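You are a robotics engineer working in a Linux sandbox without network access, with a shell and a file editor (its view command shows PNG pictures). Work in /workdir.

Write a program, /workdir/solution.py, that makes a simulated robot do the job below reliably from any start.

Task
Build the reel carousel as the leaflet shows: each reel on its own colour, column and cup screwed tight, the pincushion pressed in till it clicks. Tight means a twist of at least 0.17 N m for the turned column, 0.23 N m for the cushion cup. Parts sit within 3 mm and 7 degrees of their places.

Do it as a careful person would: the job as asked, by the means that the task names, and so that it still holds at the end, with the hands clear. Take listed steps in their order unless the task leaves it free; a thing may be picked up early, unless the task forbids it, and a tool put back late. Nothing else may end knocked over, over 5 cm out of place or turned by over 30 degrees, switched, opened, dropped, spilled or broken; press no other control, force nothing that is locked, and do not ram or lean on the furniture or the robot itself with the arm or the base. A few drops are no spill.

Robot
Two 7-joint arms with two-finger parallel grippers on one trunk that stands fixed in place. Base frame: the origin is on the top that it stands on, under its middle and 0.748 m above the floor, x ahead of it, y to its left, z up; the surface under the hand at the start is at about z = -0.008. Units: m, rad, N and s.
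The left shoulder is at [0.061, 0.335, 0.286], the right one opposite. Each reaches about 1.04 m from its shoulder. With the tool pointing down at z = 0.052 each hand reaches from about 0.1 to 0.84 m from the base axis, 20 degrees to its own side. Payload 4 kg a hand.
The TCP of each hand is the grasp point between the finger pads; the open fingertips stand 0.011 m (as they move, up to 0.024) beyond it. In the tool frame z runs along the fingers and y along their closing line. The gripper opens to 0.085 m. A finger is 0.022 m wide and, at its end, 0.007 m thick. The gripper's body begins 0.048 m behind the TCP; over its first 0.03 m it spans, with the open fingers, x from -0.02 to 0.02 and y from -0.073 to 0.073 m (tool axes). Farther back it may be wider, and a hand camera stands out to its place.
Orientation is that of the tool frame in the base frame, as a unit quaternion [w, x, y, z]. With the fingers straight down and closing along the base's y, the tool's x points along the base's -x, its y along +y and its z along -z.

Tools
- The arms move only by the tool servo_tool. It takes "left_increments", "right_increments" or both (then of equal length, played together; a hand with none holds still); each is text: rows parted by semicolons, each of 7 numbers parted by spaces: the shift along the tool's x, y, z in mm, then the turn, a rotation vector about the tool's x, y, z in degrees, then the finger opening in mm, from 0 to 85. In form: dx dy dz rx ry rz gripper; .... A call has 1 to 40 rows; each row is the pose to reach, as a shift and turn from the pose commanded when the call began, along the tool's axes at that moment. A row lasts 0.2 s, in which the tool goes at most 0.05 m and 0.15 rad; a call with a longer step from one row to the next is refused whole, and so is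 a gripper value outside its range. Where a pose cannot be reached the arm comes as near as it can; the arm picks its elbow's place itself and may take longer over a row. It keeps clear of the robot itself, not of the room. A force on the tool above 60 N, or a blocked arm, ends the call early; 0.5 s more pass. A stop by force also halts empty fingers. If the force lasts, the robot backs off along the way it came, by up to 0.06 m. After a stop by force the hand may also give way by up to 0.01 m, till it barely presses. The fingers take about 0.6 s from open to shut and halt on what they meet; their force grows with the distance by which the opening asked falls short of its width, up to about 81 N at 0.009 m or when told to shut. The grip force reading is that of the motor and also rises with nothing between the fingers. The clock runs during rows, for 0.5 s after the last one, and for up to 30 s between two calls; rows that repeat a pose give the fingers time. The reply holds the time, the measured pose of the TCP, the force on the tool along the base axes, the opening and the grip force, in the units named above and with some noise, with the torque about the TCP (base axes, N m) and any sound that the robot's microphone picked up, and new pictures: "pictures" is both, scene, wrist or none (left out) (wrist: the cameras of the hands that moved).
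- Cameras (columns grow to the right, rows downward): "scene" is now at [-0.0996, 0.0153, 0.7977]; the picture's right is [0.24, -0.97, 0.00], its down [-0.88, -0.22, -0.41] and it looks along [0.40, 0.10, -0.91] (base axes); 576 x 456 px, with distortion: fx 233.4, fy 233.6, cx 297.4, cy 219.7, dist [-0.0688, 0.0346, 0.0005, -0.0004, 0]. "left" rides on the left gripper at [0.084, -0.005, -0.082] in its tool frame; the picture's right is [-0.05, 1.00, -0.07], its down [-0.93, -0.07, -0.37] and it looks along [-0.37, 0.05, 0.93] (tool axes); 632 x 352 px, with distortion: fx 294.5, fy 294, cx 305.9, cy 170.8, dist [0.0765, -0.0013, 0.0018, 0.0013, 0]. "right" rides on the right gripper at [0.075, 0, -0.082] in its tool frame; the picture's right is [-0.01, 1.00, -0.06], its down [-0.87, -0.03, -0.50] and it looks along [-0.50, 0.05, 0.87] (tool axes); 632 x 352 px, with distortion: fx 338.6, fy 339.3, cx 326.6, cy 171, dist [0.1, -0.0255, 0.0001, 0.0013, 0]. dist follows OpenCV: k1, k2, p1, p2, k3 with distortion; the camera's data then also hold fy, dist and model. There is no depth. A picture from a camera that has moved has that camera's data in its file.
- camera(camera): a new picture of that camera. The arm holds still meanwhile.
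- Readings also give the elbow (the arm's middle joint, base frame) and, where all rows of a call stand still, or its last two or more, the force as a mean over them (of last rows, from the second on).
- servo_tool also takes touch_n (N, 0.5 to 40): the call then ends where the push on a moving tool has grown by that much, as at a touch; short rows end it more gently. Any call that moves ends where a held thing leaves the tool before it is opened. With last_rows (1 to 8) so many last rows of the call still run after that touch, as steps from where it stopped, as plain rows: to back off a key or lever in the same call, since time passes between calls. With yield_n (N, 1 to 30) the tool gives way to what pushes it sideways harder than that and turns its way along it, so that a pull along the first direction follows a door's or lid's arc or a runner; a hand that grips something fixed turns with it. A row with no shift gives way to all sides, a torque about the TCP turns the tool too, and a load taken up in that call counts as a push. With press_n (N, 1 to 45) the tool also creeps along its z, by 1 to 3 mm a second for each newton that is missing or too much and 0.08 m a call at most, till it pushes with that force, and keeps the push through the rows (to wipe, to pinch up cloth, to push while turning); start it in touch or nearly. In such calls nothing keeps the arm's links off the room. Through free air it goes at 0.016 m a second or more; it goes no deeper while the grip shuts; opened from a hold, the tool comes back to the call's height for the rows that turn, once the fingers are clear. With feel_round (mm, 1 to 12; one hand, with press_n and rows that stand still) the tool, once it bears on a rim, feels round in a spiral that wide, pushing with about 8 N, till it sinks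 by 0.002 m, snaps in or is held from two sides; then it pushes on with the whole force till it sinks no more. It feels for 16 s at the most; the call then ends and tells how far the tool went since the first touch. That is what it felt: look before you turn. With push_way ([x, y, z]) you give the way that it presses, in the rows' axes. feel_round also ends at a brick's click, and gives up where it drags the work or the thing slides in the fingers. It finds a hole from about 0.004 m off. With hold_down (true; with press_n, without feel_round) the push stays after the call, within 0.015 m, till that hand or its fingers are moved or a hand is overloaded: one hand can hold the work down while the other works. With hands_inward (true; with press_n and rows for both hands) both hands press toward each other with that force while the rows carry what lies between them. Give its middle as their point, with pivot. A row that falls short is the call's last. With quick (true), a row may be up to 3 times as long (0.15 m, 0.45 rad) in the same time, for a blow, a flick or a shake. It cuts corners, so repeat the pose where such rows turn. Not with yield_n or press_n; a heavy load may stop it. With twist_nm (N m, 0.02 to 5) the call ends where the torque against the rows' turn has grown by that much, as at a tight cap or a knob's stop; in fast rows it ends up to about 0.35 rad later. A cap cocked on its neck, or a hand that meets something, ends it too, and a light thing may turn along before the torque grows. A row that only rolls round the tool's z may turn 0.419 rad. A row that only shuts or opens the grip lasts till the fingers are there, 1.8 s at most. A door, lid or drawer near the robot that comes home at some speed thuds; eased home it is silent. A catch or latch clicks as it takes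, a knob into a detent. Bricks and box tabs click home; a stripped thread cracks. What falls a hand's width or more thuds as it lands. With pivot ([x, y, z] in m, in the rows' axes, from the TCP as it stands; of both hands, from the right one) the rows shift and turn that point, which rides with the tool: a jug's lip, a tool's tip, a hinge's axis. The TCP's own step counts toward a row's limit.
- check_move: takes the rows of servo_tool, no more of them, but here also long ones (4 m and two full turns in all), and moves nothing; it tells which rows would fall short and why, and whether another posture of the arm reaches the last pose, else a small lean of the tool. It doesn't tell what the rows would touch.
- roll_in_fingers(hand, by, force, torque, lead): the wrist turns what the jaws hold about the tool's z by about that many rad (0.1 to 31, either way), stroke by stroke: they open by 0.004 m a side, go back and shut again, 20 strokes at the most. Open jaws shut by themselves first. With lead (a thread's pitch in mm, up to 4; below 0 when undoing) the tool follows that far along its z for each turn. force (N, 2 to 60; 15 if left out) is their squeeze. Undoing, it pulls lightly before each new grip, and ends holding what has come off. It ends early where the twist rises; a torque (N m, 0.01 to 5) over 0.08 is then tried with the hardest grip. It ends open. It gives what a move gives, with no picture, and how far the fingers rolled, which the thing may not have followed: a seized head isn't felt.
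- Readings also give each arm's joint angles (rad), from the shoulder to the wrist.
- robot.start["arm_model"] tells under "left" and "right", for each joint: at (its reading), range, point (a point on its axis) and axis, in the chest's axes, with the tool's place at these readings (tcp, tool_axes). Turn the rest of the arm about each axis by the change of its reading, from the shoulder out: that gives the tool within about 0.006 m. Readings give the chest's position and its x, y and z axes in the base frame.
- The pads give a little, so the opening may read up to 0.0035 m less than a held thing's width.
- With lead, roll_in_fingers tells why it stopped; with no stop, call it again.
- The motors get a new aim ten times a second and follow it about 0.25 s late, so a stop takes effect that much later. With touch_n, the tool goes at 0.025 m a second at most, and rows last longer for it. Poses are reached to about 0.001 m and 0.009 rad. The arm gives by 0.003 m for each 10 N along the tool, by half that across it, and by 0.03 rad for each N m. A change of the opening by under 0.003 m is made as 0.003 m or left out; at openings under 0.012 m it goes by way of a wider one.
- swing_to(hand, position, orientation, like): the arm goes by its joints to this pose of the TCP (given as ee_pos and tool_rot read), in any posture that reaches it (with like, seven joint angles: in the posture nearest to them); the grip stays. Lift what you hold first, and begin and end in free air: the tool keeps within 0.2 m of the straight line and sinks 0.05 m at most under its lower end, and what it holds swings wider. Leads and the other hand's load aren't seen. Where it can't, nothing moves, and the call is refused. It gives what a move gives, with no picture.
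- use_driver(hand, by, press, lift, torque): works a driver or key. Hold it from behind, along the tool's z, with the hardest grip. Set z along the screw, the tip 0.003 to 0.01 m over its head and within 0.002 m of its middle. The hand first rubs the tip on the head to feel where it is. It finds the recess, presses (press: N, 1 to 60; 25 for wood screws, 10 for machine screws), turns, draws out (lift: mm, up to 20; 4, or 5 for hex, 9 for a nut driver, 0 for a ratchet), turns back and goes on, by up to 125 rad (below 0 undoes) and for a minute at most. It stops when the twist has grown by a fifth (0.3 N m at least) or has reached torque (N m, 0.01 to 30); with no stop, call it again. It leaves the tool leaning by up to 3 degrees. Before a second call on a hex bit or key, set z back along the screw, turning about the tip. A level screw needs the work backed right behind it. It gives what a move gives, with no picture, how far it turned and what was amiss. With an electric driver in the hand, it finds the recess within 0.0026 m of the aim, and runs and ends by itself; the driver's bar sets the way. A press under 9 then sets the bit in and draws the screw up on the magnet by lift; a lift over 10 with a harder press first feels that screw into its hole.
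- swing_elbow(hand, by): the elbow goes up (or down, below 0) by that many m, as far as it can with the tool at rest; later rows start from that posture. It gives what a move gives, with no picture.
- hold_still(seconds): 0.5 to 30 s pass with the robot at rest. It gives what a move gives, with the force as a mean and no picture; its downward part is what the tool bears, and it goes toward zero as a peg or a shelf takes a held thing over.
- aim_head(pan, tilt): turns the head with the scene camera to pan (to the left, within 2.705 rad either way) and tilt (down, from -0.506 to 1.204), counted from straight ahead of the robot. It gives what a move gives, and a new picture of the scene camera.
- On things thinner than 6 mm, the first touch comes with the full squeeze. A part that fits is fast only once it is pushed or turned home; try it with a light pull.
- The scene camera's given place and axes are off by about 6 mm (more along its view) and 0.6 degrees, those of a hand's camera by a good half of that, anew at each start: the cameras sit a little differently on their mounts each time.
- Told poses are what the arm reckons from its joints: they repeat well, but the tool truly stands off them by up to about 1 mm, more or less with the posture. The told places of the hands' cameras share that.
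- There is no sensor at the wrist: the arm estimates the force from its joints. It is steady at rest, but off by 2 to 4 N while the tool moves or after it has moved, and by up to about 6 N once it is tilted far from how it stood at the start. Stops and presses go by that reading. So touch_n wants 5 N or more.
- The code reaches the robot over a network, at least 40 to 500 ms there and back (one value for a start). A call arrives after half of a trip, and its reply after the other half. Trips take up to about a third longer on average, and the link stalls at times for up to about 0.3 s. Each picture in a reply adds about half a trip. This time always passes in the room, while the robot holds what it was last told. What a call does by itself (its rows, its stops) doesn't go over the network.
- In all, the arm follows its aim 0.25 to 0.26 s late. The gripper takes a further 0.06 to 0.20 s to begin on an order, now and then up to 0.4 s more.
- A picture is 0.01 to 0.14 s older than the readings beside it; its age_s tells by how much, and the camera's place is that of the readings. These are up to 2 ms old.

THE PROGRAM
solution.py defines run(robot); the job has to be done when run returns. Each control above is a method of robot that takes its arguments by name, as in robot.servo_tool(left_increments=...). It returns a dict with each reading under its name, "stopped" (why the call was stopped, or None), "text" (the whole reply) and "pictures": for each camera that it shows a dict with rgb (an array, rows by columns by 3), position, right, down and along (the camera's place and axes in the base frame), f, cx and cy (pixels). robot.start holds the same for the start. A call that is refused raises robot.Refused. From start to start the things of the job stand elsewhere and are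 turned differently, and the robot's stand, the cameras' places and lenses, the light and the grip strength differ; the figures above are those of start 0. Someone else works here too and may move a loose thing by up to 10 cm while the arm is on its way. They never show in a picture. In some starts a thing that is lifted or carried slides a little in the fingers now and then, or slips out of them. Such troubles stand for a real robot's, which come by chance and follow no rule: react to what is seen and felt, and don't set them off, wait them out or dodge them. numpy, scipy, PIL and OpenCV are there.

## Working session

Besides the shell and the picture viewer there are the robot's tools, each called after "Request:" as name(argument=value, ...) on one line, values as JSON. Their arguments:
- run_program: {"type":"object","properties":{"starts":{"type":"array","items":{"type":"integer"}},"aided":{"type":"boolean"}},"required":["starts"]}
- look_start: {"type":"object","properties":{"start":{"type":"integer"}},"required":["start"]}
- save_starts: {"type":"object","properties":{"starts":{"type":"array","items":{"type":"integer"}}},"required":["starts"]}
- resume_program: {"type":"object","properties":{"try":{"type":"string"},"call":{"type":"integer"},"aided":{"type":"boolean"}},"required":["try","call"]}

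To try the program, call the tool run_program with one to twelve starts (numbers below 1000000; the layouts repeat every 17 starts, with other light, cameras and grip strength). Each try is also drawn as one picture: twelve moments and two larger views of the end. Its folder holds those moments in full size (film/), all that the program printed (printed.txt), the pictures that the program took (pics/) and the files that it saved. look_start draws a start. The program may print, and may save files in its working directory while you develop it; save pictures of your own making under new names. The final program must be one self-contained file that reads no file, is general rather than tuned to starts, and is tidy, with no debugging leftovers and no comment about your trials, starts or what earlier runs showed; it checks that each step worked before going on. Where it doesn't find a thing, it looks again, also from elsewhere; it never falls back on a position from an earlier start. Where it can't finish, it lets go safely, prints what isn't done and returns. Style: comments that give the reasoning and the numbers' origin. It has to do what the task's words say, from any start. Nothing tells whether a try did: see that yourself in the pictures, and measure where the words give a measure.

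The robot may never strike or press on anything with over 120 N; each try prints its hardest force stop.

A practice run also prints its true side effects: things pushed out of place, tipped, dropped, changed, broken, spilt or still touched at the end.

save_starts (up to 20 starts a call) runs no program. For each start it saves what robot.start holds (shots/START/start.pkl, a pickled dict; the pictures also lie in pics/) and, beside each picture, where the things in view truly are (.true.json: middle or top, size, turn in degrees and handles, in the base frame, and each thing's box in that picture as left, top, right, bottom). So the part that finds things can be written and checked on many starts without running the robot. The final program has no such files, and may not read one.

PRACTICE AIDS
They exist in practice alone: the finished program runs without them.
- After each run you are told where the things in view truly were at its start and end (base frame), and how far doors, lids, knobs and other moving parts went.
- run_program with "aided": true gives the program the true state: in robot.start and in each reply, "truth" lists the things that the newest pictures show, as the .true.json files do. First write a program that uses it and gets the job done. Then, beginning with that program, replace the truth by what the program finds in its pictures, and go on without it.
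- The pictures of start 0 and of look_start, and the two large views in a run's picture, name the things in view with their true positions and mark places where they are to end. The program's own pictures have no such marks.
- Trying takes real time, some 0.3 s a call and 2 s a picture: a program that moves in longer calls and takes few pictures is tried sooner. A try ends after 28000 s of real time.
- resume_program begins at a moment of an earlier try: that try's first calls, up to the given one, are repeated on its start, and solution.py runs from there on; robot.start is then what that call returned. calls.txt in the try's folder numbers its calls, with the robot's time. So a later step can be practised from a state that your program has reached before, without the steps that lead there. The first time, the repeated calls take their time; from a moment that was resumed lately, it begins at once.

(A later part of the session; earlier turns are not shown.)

```bash
cd /workdir; ls runs | tail -20; wc -l dev/src/*.py; cat dev/mk.sh; cat dev/tail.py
```

```text
034_start148
034_start149
035_start221
035_start222
035_start223
035_start224
035_start225
035_start226
035_start227
035_start228
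035_start229
035_start230
035_start231
035_start233
036_start226
037_start226
038_start226
039_start226
040_start226
041_start226
    72 dev/src/a_head.py
    98 dev/src/b_robot.py
   169 dev/src/c_parts.py
   118 dev/src/d_view.py
   192 dev/src/e_fit.py
   254 dev/src/f_find.py
    92 dev/src/g_room.py
   314 dev/src/h_arm.py
   362 dev/src/i_eyes.py
   204 dev/src/j_plan.py
   386 dev/src/k_job.py
  2261 total
#!/bin/bash
# mk.sh [state.gz|-] [experiment.py]
cd /workdir; cat dev/src/*.py dev/tail.py > solution.py
if [ -n "$1" ] && [ "$1" != - ]; then echo "STATE='$(base64 -w0 $1)'" >> solution.py; else echo "STATE=None" >> solution.py; fi
[ -n "$2" ] && cat $2 >> solution.py
python3 -c "import solution"


# ======== dev only
import pickle,sys,time,traceback,os,gzip
np.set_printoptions(precision=2,suppress=True,linewidth=220)
Part.tight=Part.doubtful=Part.glimpsed=Part.felt=False; Arm.dazzled=False; Arm.bumps=[]
class Dev:
    n=0; depth=0; job=None; nv=0; truth=None
def log(*a): print(*a,file=Dev.log)
class Out:
    def write(s,t):
        Dev.log.write(t)
    def flush(s): pass
def dump(tag):
    j=Dev.job; r=j.link.robot; rd=j.link.readings; j.link.robot=None
    j.link.readings={k:v for k,v in rd.items() if k not in('pictures','arm_model')}
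    class P(pickle.Pickler):
        def persistent_id(s,o):
            if isinstance(o,Kind): return next(k for k,v in globals().items() if v is o)
            if isinstance(o,type) and globals().get(o.__name__) is o and o.__module__==Job.__module__: return o.__name__
    d=j.room.distances; c=j.room.cells; j.room.distances=j.room.cells=None
    with gzip.open(f'{tag}.gz','wb',1) as f: P(f).dump((Dev.n,j))
    j.link.robot=r; j.link.readings=rd; j.room.distances=d; j.room.cells=c
def undump(f,G=None):
    G=G or globals()
    class U(pickle.Unpickler):
        def persistent_load(s,k): return G[k]
    n,j=U(gzip.open(f,'rb')).load(); j.room.cells=G['Room']().cells; j.room.rebuild(); return n,j
_call=Link.call
def call(self,control,**k):
    r=_call(self,control,**k); Dev.n+=1
    if control=='servo_tool':
        h='left' if 'left_increments' in k else 'right'; a=Dev.job.mover.arms[h]; p=a.pose
        keys=('clock','left_','right_','chest','head pan','left joints','right joints')
        ex=' | '.join(l for l in r['text'].split('\n') if not l.startswith(keys)).replace("the commanded pose is now the measured one","").replace("the force on the tool changed by as much as was asked; the commanded pose now lies on the row's line, as far along as the tool got","TOUCH")
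        log(f"  #{Dev.n} t{r['clock']:.0f} {h[0]} n{k[h+'_increments'].count(';')+1}",{x:v for x,v in k.items() if 'incr' not in x and x!='push_way'} or '',(p.at*1000).round(1),'h%.2f l%.2f'%p[1:],'F',r[h+'_force'],'Mz',r[h+'_moment'][2],'w%.1f/%.0f g%.0f'%(a.width*1000,a.opening*1000,r[h+'_grip_force']),'e%.2f'%norm(posture(h,p)[0]-a.reading('elbow')),'L%.2f'%Dev.job.room.wall_gap(np.r_[a.reading('elbow'),.055][None]),'q%.1f,%.1f,%.1f'%tuple(a.reading('joint angles')[[1,2,4]]),ex[:300])
    elif control!='camera': log(f"  #{Dev.n}",control,k,r.get(k.get('hand','')+'_joint angles',''))
    return r
Link.call=call
_view=Eyes.view
def view(self,cam,reply):
    v=_view(self,cam,reply); a=self.mover.arms.get(cam); Dev.truth=reply.get('truth')
    def pp(p): return (p.kind.name,p.foot,p.axes,p.size,p.seated)
    with gzip.open(f'v{Dev.n:04d}.gz','wb',1) as f:
        pickle.dump(dict(reply['pictures'][cam],cam=cam,corr=a.correction if a else np.zeros(6),tint=self.tints[cam],floor=self.room.floor,parts=[pp(p) for p in self.parts],load=a and a.load and pp(a.load.carried(a.at,a.axes)),state={k:x for k,x in self.link.readings.items() if k not in('pictures','truth','arm_model')},truth=Dev.truth),f)
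    log(f'  #{Dev.n} picture {cam}')
    return v
Eyes.view=view
def trace(cls,name,before=None,after=None):
    f=getattr(cls,name)
    def g(self,*a,**k):
        t=time.process_time(); b=before and before(self,*a,**k)
        try: r=f(self,*a,**k)
        except Trouble as e:
            if not hasattr(e,'seen'): e.seen=1; log(f'!! TROUBLE #{Dev.n} in {name}: {e}'); dump(f'e{Dev.n:04d}')
            raise
        if after: after(self,r,b,time.process_time()-t,*a,**k)
        return r
    setattr(cls,name,g)
def desc(p): return f'{p.kind.name}{(p.middle*1000).round(0)}'+('' if p.upright else f'axis{p.axis.round(1)}')
def terr(p):
    T=[t for t in Dev.truth or [] if p.kind.name.split()[-1] in t['name'].split()[-1]]
    if not T: return ''
    t=min(T,key=lambda t:norm(p.middle-t['centre'])); return f" err{((p.middle-t['centre'])*1000).round(1)} tilt{t['tilt']} {t['name'].split()[0]}"
for nm in('pick','deliver','finish','put_down','prepare'):
    trace(Job,nm,lambda s,*a,nm=nm:(log(f"== {nm} #{Dev.n} t{s.link.readings['clock']:.0f}",*[x.name if isinstance(x,Kind) else desc(x) for x in a[-1:]]),dump(f's{Dev.n:04d}')))
trace(Planner,'grasp',None,lambda s,r,b,t,p,seat:log('  grasp',desc(p),r[0].hand,'h%.2f l%.2f'%r[1][1:],'cpu%.1f'%t))
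trace(Eyes,'notice',lambda s,v:list(s.parts),lambda s,r,b,t,v:(set(b)!=set(s.parts) or t>1) and log('  notice +',[desc(p)+terr(p) for p in s.parts if p not in b and (p.kind is not DOWEL or not p.upright)],'-',[desc(p) for p in b if p not in s.parts],'cpu%.1f'%t))
trace(Eyes,'confirm',lambda s,v,p:p.foot.copy(),lambda s,r,b,t,v,p:log('  confirm',((p.foot-b)*1000).round(1),'m%.2f'%Outline(v,p,s.others(p)).match(),terr(p)))
trace(Eyes,'sight_base',lambda s,v:copy(s.base),lambda s,r,b,t,v:log('  base',((s.base.foot-b.foot)*1000).round(1),'dyaw%.3f yaw%.1f'%(wrap(s.base.yaw-b.yaw),np.degrees(s.base.yaw)),'share%.2f m%.2f'%((o:=Outline(v,s.base,s.others(s.base))).share,o.match()),terr(s.base)))
trace(Eyes,'sight_load',lambda s,v,a:copy(a.load),lambda s,r,b,t,v,a:log('  load d',((a.load.foot-b.foot)*1000).round(1),'foot',(a.load.foot*1000).round(1),'tilt%.3f'%np.cross(b.axis,a.load.axis)[1],'share%.2f m%.2f m0 %.2f'%((o:=Outline(v,p:=a.load.carried(a.at,a.axes),s.parts)).share,o.match(),Outline(v,b.carried(a.at,a.axes),s.parts).match()),terr(p),'cpu%.1f'%t))
trace(Eyes,'sight_seated',None,lambda s,r,b,t,v,p,seat:log('  seated',p.kind.name,'felt',((p.foot-seat.foot)*1000).round(1),r and ('seen',((r.foot-seat.foot)*1000).round(1).tolist(),'yaw%.3f'%(wrap(2*(r.yaw-seat.yaw))/2),'share%.2f m%.2f'%((o:=Outline(v,r,s.others(p))).share,o.match())),terr(seat),(np.median(p.thread,0),s.discs[int(round(bearing(s.base.local(seat.foot))/np.pi*3))%6]) if p.thread else ''))
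trace(Eyes,'get_ready',None,lambda s,r,b,t:log('  calib',*[a.correction*1000 for a in s.mover.arms.values()],desc(s.base),'size%.4f'%(s.base.size*1000),terr(s.base),s.discs))
trace(Eyes,'find_base',lambda s:copy(s.base),lambda s,r,b,t:log('  find_base',((s.base.foot-b.foot)*1000).round(1),'dyaw%.3f'%wrap(s.base.yaw-b.yaw),'red%.0f'%np.degrees(wrap(s.base.yaw+s.discs.index('red')*np.pi/3)),[t['yaw'] for t in Dev.truth or [] if 'base' in t['name']],'cpu%.1f'%t))
trace(Eyes,'rummage',lambda s,*a:list(s.parts),lambda s,r,b,t,k,f,seats:log('  rummage',k.name,(f*1000).round(),[desc(p)+terr(p) for p in s.parts if p not in b],'cpu%.1f'%t))
trace(Eyes,'examine',lambda s,p:desc(p),lambda s,r,b,t,p:log('  examine',b,'->',desc(p),'t%.0f'%np.degrees(p.tilt),terr(p),'cpu%.1f'%t))
_step=Job.step
def step(self,kind):
    try: _step(self,kind)
    except Trouble: raise
    except Exception: log(traceback.format_exc()); raise
Job.step=step
trace(Job,'push_home',None,lambda s,r,b,t,p:log('   pushed %.1f'%((p.foot[2]-s.seat_for(p).foot[2])*1000),'clicks',s.link.clicks))
_tri=triangulate
def triangulate(*a):
    r=_tri(*a); log('  tri',r[0] and desc(r[0])+terr(r[0]),'%.2f'%r[1]); return r
_init=Job.__init__
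def init(self,robot):
    Dev.job=self
    if STATE:
        import base64,io
        Dev.n,j=undump(io.BytesIO(base64.b64decode(STATE))); self.__dict__=j.__dict__; self.link.robot=robot; self.link.readings=robot.start if "left_ee_pos" in robot.start else robot.hold_still(seconds=.5); self.mover.dice=np.random.default_rng(0)
    else: _init(self,robot)
Job.__init__=init
_run=run
def run(robot):
    Dev.log=open('log.txt','w',buffering=1); out=sys.stdout; sys.stdout=Out()
    try:
        if 'experiment' in globals(): experiment(Job(robot))
        else: _run(robot)
    except Exception: log(traceback.format_exc()); print(traceback.format_exc()[-300:],file=out)
    dump(f's{Dev.n:04d}'); log(f"== END #{Dev.n} t{Dev.job.link.readings['clock']:.0f} cpu{time.process_time():.0f}")
    sys.stdout=out
```

```bash
cd /workdir; cat dev/src/k_job.py
```

```text
# ---------------------------------------------------------------- the job

# In the leaflet's order: the height of each part's foot over the table when it is home, and
# how far above that it first meets its stud, hole or peg (mm); the push that takes it home.
Joint = namedtuple("Joint", "height way push")
JOINTS = {COLUMN: Joint(22, 12, 8), DOWEL: Joint(5, 17, 12), REEL: Joint(22, 48, 6),
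          SHELF: Joint(117, 30, 6), CUP: Joint(137, 10, 8), CUSHION: Joint(157, 8, 10),
          THIMBLE: Joint(124.5, 15, 6)}
PITCH = 1.25 * MM
TIGHT = {COLUMN: 0.17, CUP: 0.23}
# A picture that shows too little can leave a fit without data; that too calls for a new look.
SETBACKS = Trouble, ValueError, IndexError, cv2.error


class Job:
    def __init__(self, robot):
        self.link, self.room, self.parts = Link(robot), Room(), []
        self.mover = Mover(self.link, self.room, self.parts)
        self.eyes = Eyes(self.link, self.room, self.mover, self.parts)
        self.planner = Planner(self.room, self.mover, self.parts)
        self.arm, self.aim, self.last_seen, self.misses = self.mover.arms["left"], None, {}, 0

    def seated(self, kind):
        return [part for part in self.parts if part.kind is kind and part.seated]

    def seats(self, kind):
        base, height = self.eyes.base, JOINTS[kind].height
        # The leaflet has the shelf's pegs in line with the red and the white disc.
        axes = base.axes @ turn_z(bearing(HOLES[self.eyes.discs.index("red")]))
        if kind in (DOWEL, REEL):
            feet = base.world(HOLES + height * UP)
        elif kind is THIMBLE:
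            feet = [self.seated(SHELF)[0].point(x, 0, height - JOINTS[SHELF].height) for x in PEGS]
        else:
            feet = [base.point(0, 0, height)]
        seats = [Part(kind, foot, axes, base.size) for foot in feet]
        for seat in seats:
            seat.seated = True
        return seats

    def free_seats(self, kind):
        """The seats that are still empty, by their numbers."""
        return {k: seat for k, seat in enumerate(self.seats(kind))
                if all(norm((seat.foot - other.foot)[:2]) > 0.02 for other in self.seated(kind))}

    def seat_for(self, part):
        free = self.free_seats(part.kind)
        if part.seated or not part.thread:
            return min(self.seats(part.kind) if part.seated else free.values(),
                       key=lambda seat: min(norm((seat.foot - part.foot)[:2]), 0.02))
        reels = [part] + [reel for reel in self.eyes.loose(REEL) if reel is not part and reel.thread]
        name = name_colours([np.median(reel.thread, 0) for reel in reels],
                            [self.eyes.discs[k] for k in free])[0]
        return free[self.eyes.discs.index(name)]

    def press(self, force, rows=6, **options):
        """Pushes straight down with this force."""
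        return self.arm.rows([np.zeros(6)] * rows, press_n=force,
                             push_way=(-UP @ self.arm.axes).tolist(), **options)

    def release(self, part):
        """Opens the fingers and takes the push off: the arm gives by about 0.5 mm for each N."""
        self.arm.grip(opening_for(part), max(self.arm.reading("force")[2] - 2, 0) * 0.5 * MM)

    def holds(self, part):
        """Whether the jaws have halted on about its width; a fallen part may be held anywhere."""
        if self.arm.reading("grip_force") < 25:
            # The squeeze is off, so the width says nothing until the fingers have settled.
            self.link.call("hold_still", seconds=1)
        short = part.kind.grip[0] * part.size - self.arm.width
        return -5 * MM < short < (12 if part.doubtful else 6) * MM and self.arm.width > 3 * MM

    def check_grip(self, part=None):
        part = part or self.arm.load
        if not self.holds(part):
            raise Trouble(f"the fingers don't hold the {part.kind.name}")

    def lose(self, part):
        self.parts.remove(part)
        self.eyes.fallen.add(part.kind)

    def find(self, kind):
        """The next loose part of this kind; one that has fallen is taken first."""
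        eyes = self.eyes
        focus = self.last_seen.pop(kind, eyes.base.middle)
        if eyes.missing(kind) and kind in eyes.fallen:
            eyes.rummage(kind, focus, list(self.free_seats(kind).values()))
        if not eyes.search([kind], focus):
            eyes.fallen.add(kind)
        if not eyes.loose(kind):
            raise Trouble(f"no {kind.name} is to be seen")
        part = min(eyes.loose(kind), key=lambda part: norm(part.foot - eyes.base.foot) + part.upright)
        self.last_seen[kind] = part.middle
        if part.glimpsed:
            eyes.examine(part)
        return part

    def arrive(self, pose, part):
        """Brings the hand to a pose, and gives its view from there or the other hand's of the part."""
        view = self.eyes.look_at(part.middle, 0.32) if self.arm.dazzled else None
        self.mover.travel(self.arm, pose)
        return view or self.eyes.picture(self.arm)

    def pick(self, kind):
        part = self.find(kind)
        seat = self.seat_for(part)
        off = seat.local(part.foot)
        if part.upright and not part.doubtful and norm(off[:2]) < 3 and off[2] < JOINTS[kind].way + 1:
            # It has fallen right onto its seat.
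            part.seated = True
            return
        arm, pose = self.arm, self.aim = self.planner.grasp(part, seat)
        arm.opening, rise = opening_for(part), headroom(part) * UP
        self.eyes.confirm(self.arrive(pose.shifted(rise), part), part)
        turn = 0 if part.plumb else wrap(2 * (bearing(part.axis) - pose.heading)) / 2
        pose = grasp_on(part, pose.heading + turn, pose.lean)
        if norm(pose.at - self.aim.at) > 8 * MM or abs(turn) > 0.2:
            raise Trouble(f"the {kind.name} has moved")
        arm.straight(pose.shifted(rise * 0.7))
        if arm.straight(pose, 5 * MM, touch_n=8):
            if arm.at[2] > pose.at[2] + 4 * MM:
                self.lose(part)
                raise Trouble(f"the fingers met something on their way to the {kind.name}")
            pose = pose.shifted((arm.at[2] - pose.at[2] + 2 * MM) * UP)
        if norm(arm.at - pose.at) > 0.7 * MM:
            arm.straight(pose)
        arm.grip(0)
        arm.load, self.misses = part.held(arm.at, arm.axes), 0
        arm.load.foot[1] = 0
        self.parts.remove(part)
        self.check_grip()
        arm.straight(arm.pose.shifted(rise), 12 * MM)
        self.check_grip()

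    def carry(self, pose):
        """Brings the load to a pose, and measures it and the base from there."""
        view = self.arrive(pose, self.eyes.base)
        self.check_grip()
        if not self.arm.dazzled:
            self.eyes.sight_load(view, self.arm)
        self.eyes.sight_base(view)

    def let_go(self):
        part = self.arm.load.carried(self.arm.at, self.arm.axes)
        self.release(part)
        self.arm.load = None
        self.last_seen[part.kind] = part.middle
        if part.plumb:
            part.axes = turn_z(part.yaw)
            self.parts.append(part)
        return part

    def rise_from(self, part):
        self.arm.straight(self.arm.pose.shifted(headroom(part) * UP), 15 * MM, rest=1)

    def put_down(self, pose, spot):
        """Puts the load on the table, to be gripped anew by either hand."""
        arm = self.arm
        self.carry(pose.shifted(0.03 * UP))
        pose = placing(arm.load, spot, pose.heading)
        arm.straight(pose.shifted(9 * MM * UP), 10 * MM)
        arm.straight(pose.shifted(-6 * MM * UP), 1.5 * MM, touch_n=5)
        self.check_grip()
        part = self.let_go()
        part.foot[2], part.glimpsed, part.doubtful = self.room.floor, part.doubtful, False
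        self.eyes.fallen.add(part.kind)
        self.rise_from(part)

    def deliver(self):
        arm, kind = self.arm, self.arm.load.kind
        pose, seat = self.planner.delivery(arm, self.seat_for(arm.load))
        self.aim, way = pose, JOINTS[kind].way * seat.size
        if not seat.seated:
            return self.put_down(pose, seat)
        self.carry(pose.shifted((way + 0.016) * UP))
        seat = self.seat_for(arm.load)
        pose = placing(arm.load, seat, pose.heading)
        if norm((pose.at - self.aim.at)[:2]) > 8 * MM:
            raise Trouble(f"the {kind.name} is not over its seat")
        for height in (9 * MM, 4 * MM):
            arm.straight(pose.shifted((way + height) * UP), 8 * MM)
            self.check_grip()
        arm.straight(pose.shifted(-2 * MM * UP), 2 * MM, touch_n=5)
        self.check_grip()
        # Feeling round at a peg would unscrew the column: 4 N across a peg is all it takes.
        if arm.at[2] - pose.at[2] > way - 3 * MM and kind is not THIMBLE:
            self.press(8, 3, feel_round=4 + 4 * self.misses)
            self.check_grip()
        self.press(JOINTS[kind].push)
        self.check_grip()
        # The cup's thread begins right at its mouth, so it alone need not have sunk yet.
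        if kind is not CUP and arm.at[2] - pose.at[2] > way - 2 * MM:
            self.misses += 1
            arm.load.doubtful = self.misses > 1
            raise Trouble(f"the {kind.name} did not go in")
        if kind in TIGHT:
            arm.roll(self.planner.stroke(arm, seat)[1], PITCH)
        part = self.let_go()
        part.seated, part.felt = True, norm(part.foot - seat.foot) < 2.5 * MM
        return self.rise_from(part)

    def tighten(self, kind):
        """Tells whether the thread bears its twist with some to spare, four times running.

        The torque reading is noisy, so one stop proves nothing. The push keeps the loose base
        from turning along; the pads would slide at about half of their squeeze.
        """
        for _ in range(4):
            self.press(min(0.35 * float(self.arm.reading("grip_force")), 22), 5)
            if not self.arm.roll(0.2, PITCH, 0.04, twist_nm=TIGHT[kind] + 0.08):
                return False
        return True

    def screw(self, part):
        """Turns the part down in strokes of the wrist until it is tight."""
        seat = self.seat_for(part)
        arm = self.arm = max(self.mover.arms.values(),
                             key=lambda arm: self.planner.stroke(arm, seat)[1] * (1 + (arm is self.arm)))
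        first, length = self.planner.stroke(arm, seat)
        if length < 0.8:
            raise Trouble(f"there is no room to turn the {part.kind.name}")
        self.aim, arm.opening = grasp_on(part, first, 0.0), opening_for(part)
        self.mover.travel(arm, self.aim.shifted(headroom(part) * UP))
        if arm.straight(self.aim, 5 * MM, touch_n=8):
            raise Trouble(f"the fingers met something on their way to the {part.kind.name}")
        snug = False
        # A thread has under eight turns, and noise ends about every other stroke early.
        for _ in range(int(24 * 2 * np.pi / length)):
            arm.straight(grasp_on(part, first, 0.0))
            arm.grip(0)
            self.check_grip(part)
            # A stop counts from the twist at a call's start, so each stroke has a fresh grip.
            if snug:
                part.tight, snug = self.tighten(part.kind), False
            else:
                self.press(10, 4)
                snug = arm.roll(length, PITCH, 0.3, twist_nm=0.2)
            self.release(part)
            if part.tight:
                return self.rise_from(part)
            turned = wrap(first - length / 2 - arm.pose.heading) + length / 2
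            part.foot[2] = max(seat.foot[2], part.foot[2] - PITCH * turned / (2 * np.pi))
            arm.roll(-turned)
        raise Trouble(f"the {part.kind.name} does not get tight")

    def push_home(self, part):
        """Presses on the part's top with the shut fingertips, which cannot slide as the pads do."""
        _, arm, pose = cheapest(self.planner.push(arm, part) for arm in self.mover.arms.values())
        self.arm, self.aim, arm.opening = arm, pose, 0.0
        self.mover.travel(arm, pose.shifted(0.03 * UP))
        arm.grip(0)
        if not arm.straight(pose.shifted(-8 * MM * UP), 3 * MM, touch_n=6):
            self.lose(part)
            raise Trouble(f"the fingertips don't meet the {part.kind.name}")
        # A push fit takes up to 36 N, and the force reading may be 6 N off. A thimble sits loose.
        if part.kind is not THIMBLE:
            self.press(20, 4)
            self.press(43, 8)
        part.foot[2] = arm.at[2] + fingertip(0) * arm.axes[2, 2] - part.kind.height * part.size
        arm.straight(arm.pose.shifted(0.03 * UP), 10 * MM)
        arm.opening = opening_for(part)
        arm.straight(pose.shifted(0.03 * UP), rest=2)

    def inspect(self, part):
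        """Looks at a part on its seat, and forgets it if it isn't there. Returns the seat."""
        view = self.eyes.look_at(part.middle, 0.3) if self.arm.dazzled else self.eyes.picture(self.arm)
        for _ in range(3):
            self.eyes.sight_base(view)
            seat = self.seat_for(part)
            if norm(seat.middle - view.at) < 0.4 and Outline(view, seat, self.eyes.others(part)).share > 0.4:
                seen = self.eyes.sight_seated(view, part, seat)
                if seen:
                    part.foot, part.axes = np.r_[seat.foot[:2], seen.foot[2]], seen.axes
                    return seat
            view = self.eyes.look_at(seat.middle, 0.22)
        self.lose(part)
        raise Trouble(f"the {part.kind.name} is not on its seat")

    def finish(self, part):
        """Makes fast a part that has been set on its seat, and checks it."""
        kind, seat = part.kind, self.inspect(part)
        # Heights are seen to about 2.5 mm and felt to about 1.5 mm, unless the pads have slid.
        home = part.felt and part.foot[2] < seat.foot[2] + 4 * MM
        if kind in TIGHT:
            if not part.tight:
                self.screw(part)
            self.eyes.find_base()
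            for each in self.seated(SHELF) + [part]:
                seat = self.inspect(each)
        elif kind is CUSHION or kind in (DOWEL, THIMBLE) and not home:
            self.push_home(part)
        silent = kind is CUSHION and not self.link.clicks
        if silent:
            self.push_home(part)
        askew = kind is SHELF and abs(wrap(2 * (part.yaw - seat.yaw))) / 2 > np.radians(4)
        # Under the push, a pincushion that has clicked stands about 1 mm below its height.
        if askew or part.foot[2] > seat.foot[2] + (1 if silent else 5) * MM:
            if kind not in TIGHT:
                part.seated, part.doubtful = False, True
            raise Trouble(f"the {kind.name} does not sit right")
        part.foot, part.checked = seat.foot, True

    def recover(self):
        """Notes what has failed or been lost, and takes the hand up out of the work."""
        arm = self.arm
        if self.aim:
            self.planner.failures.append((arm, self.aim))
        if arm.load and not self.holds(arm.load):
            self.eyes.fallen.add(arm.load.kind)
            self.last_seen[arm.load.kind] = np.r_[arm.at[:2], self.room.floor + 0.04]
            arm.grip(max(opening_for(arm.load), arm.width + 8 * MM))
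            arm.load = None
        if not arm.load and arm.width > arm.opening + 2 * MM:
            arm.grip(arm.width + 8 * MM)
        if self.aim and norm((arm.at - self.aim.at)[:2]) < 0.03:
            arm.straight(arm.pose.shifted(max(self.aim.at[2] + 0.07 - arm.at[2], 0) * UP), 12 * MM)

    def step(self, kind):
        self.aim = None
        unchecked = [part for part in self.seated(kind) if not part.checked]
        if not self.eyes.base:
            self.prepare()
        elif unchecked:
            self.finish(unchecked[0])
        elif self.arm.load:
            self.deliver()
        else:
            self.pick(kind)

    def count(self, kind):
        return sum(part.checked for part in self.seated(kind))

    def install(self, kind):
        """Gets one more part of this kind home."""
        done, troubles, self.link.clicks = self.count(kind), 0, 0
        for _ in range(50):
            try:
                self.step(kind)
            except SETBACKS as trouble:
                troubles += 1
                with suppress(Trouble):
                    self.recover()
                if troubles > 12:
                    raise
                print(f"Trying again: {trouble}.")
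            if self.count(kind) > done:
                return
        raise Trouble(f"no grip on the {kind.name} will do for its seat")

    def prepare(self):
        self.eyes.overview(self.link.robot.start)
        self.eyes.turn_head(-0.5)
        self.mover.leave_start()
        self.eyes.get_ready()
        self.eyes.search(KIT, self.eyes.base.foot)

    def build(self):
        for kind in JOINTS:
            while self.count(kind) < KIT[kind]:
                self.install(kind)

    def empty_hands(self):
        """Puts what is still held on a free spot of the table, or failing that, straight down."""
        arm = self.arm
        if arm.load:
            arm.load.doubtful = True
            with suppress(*SETBACKS):
                self.deliver()
        if arm.load:
            arm.straight(arm.pose.shifted((self.room.floor - arm.at[2]) * UP), 5 * MM, touch_n=5)
            self.rise_from(self.let_go())

    def stand_back(self):
        for arm in (self.arm, self.mover.other(self.arm)):
            self.mover.park(arm)


def run(robot):
    job = Job(robot)
    for stage in (job.build, job.empty_hands, job.stand_back):
        try:
            stage()
        except SETBACKS as trouble:
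            print(f"Giving up: {trouble}.")
    undone = [f"{KIT[kind] - job.count(kind)} x {kind.name}" for kind in JOINTS if job.count(kind) < KIT[kind]]
    print("Not fitted: " + ", ".join(undone) if undone else "The carousel is built.")
```

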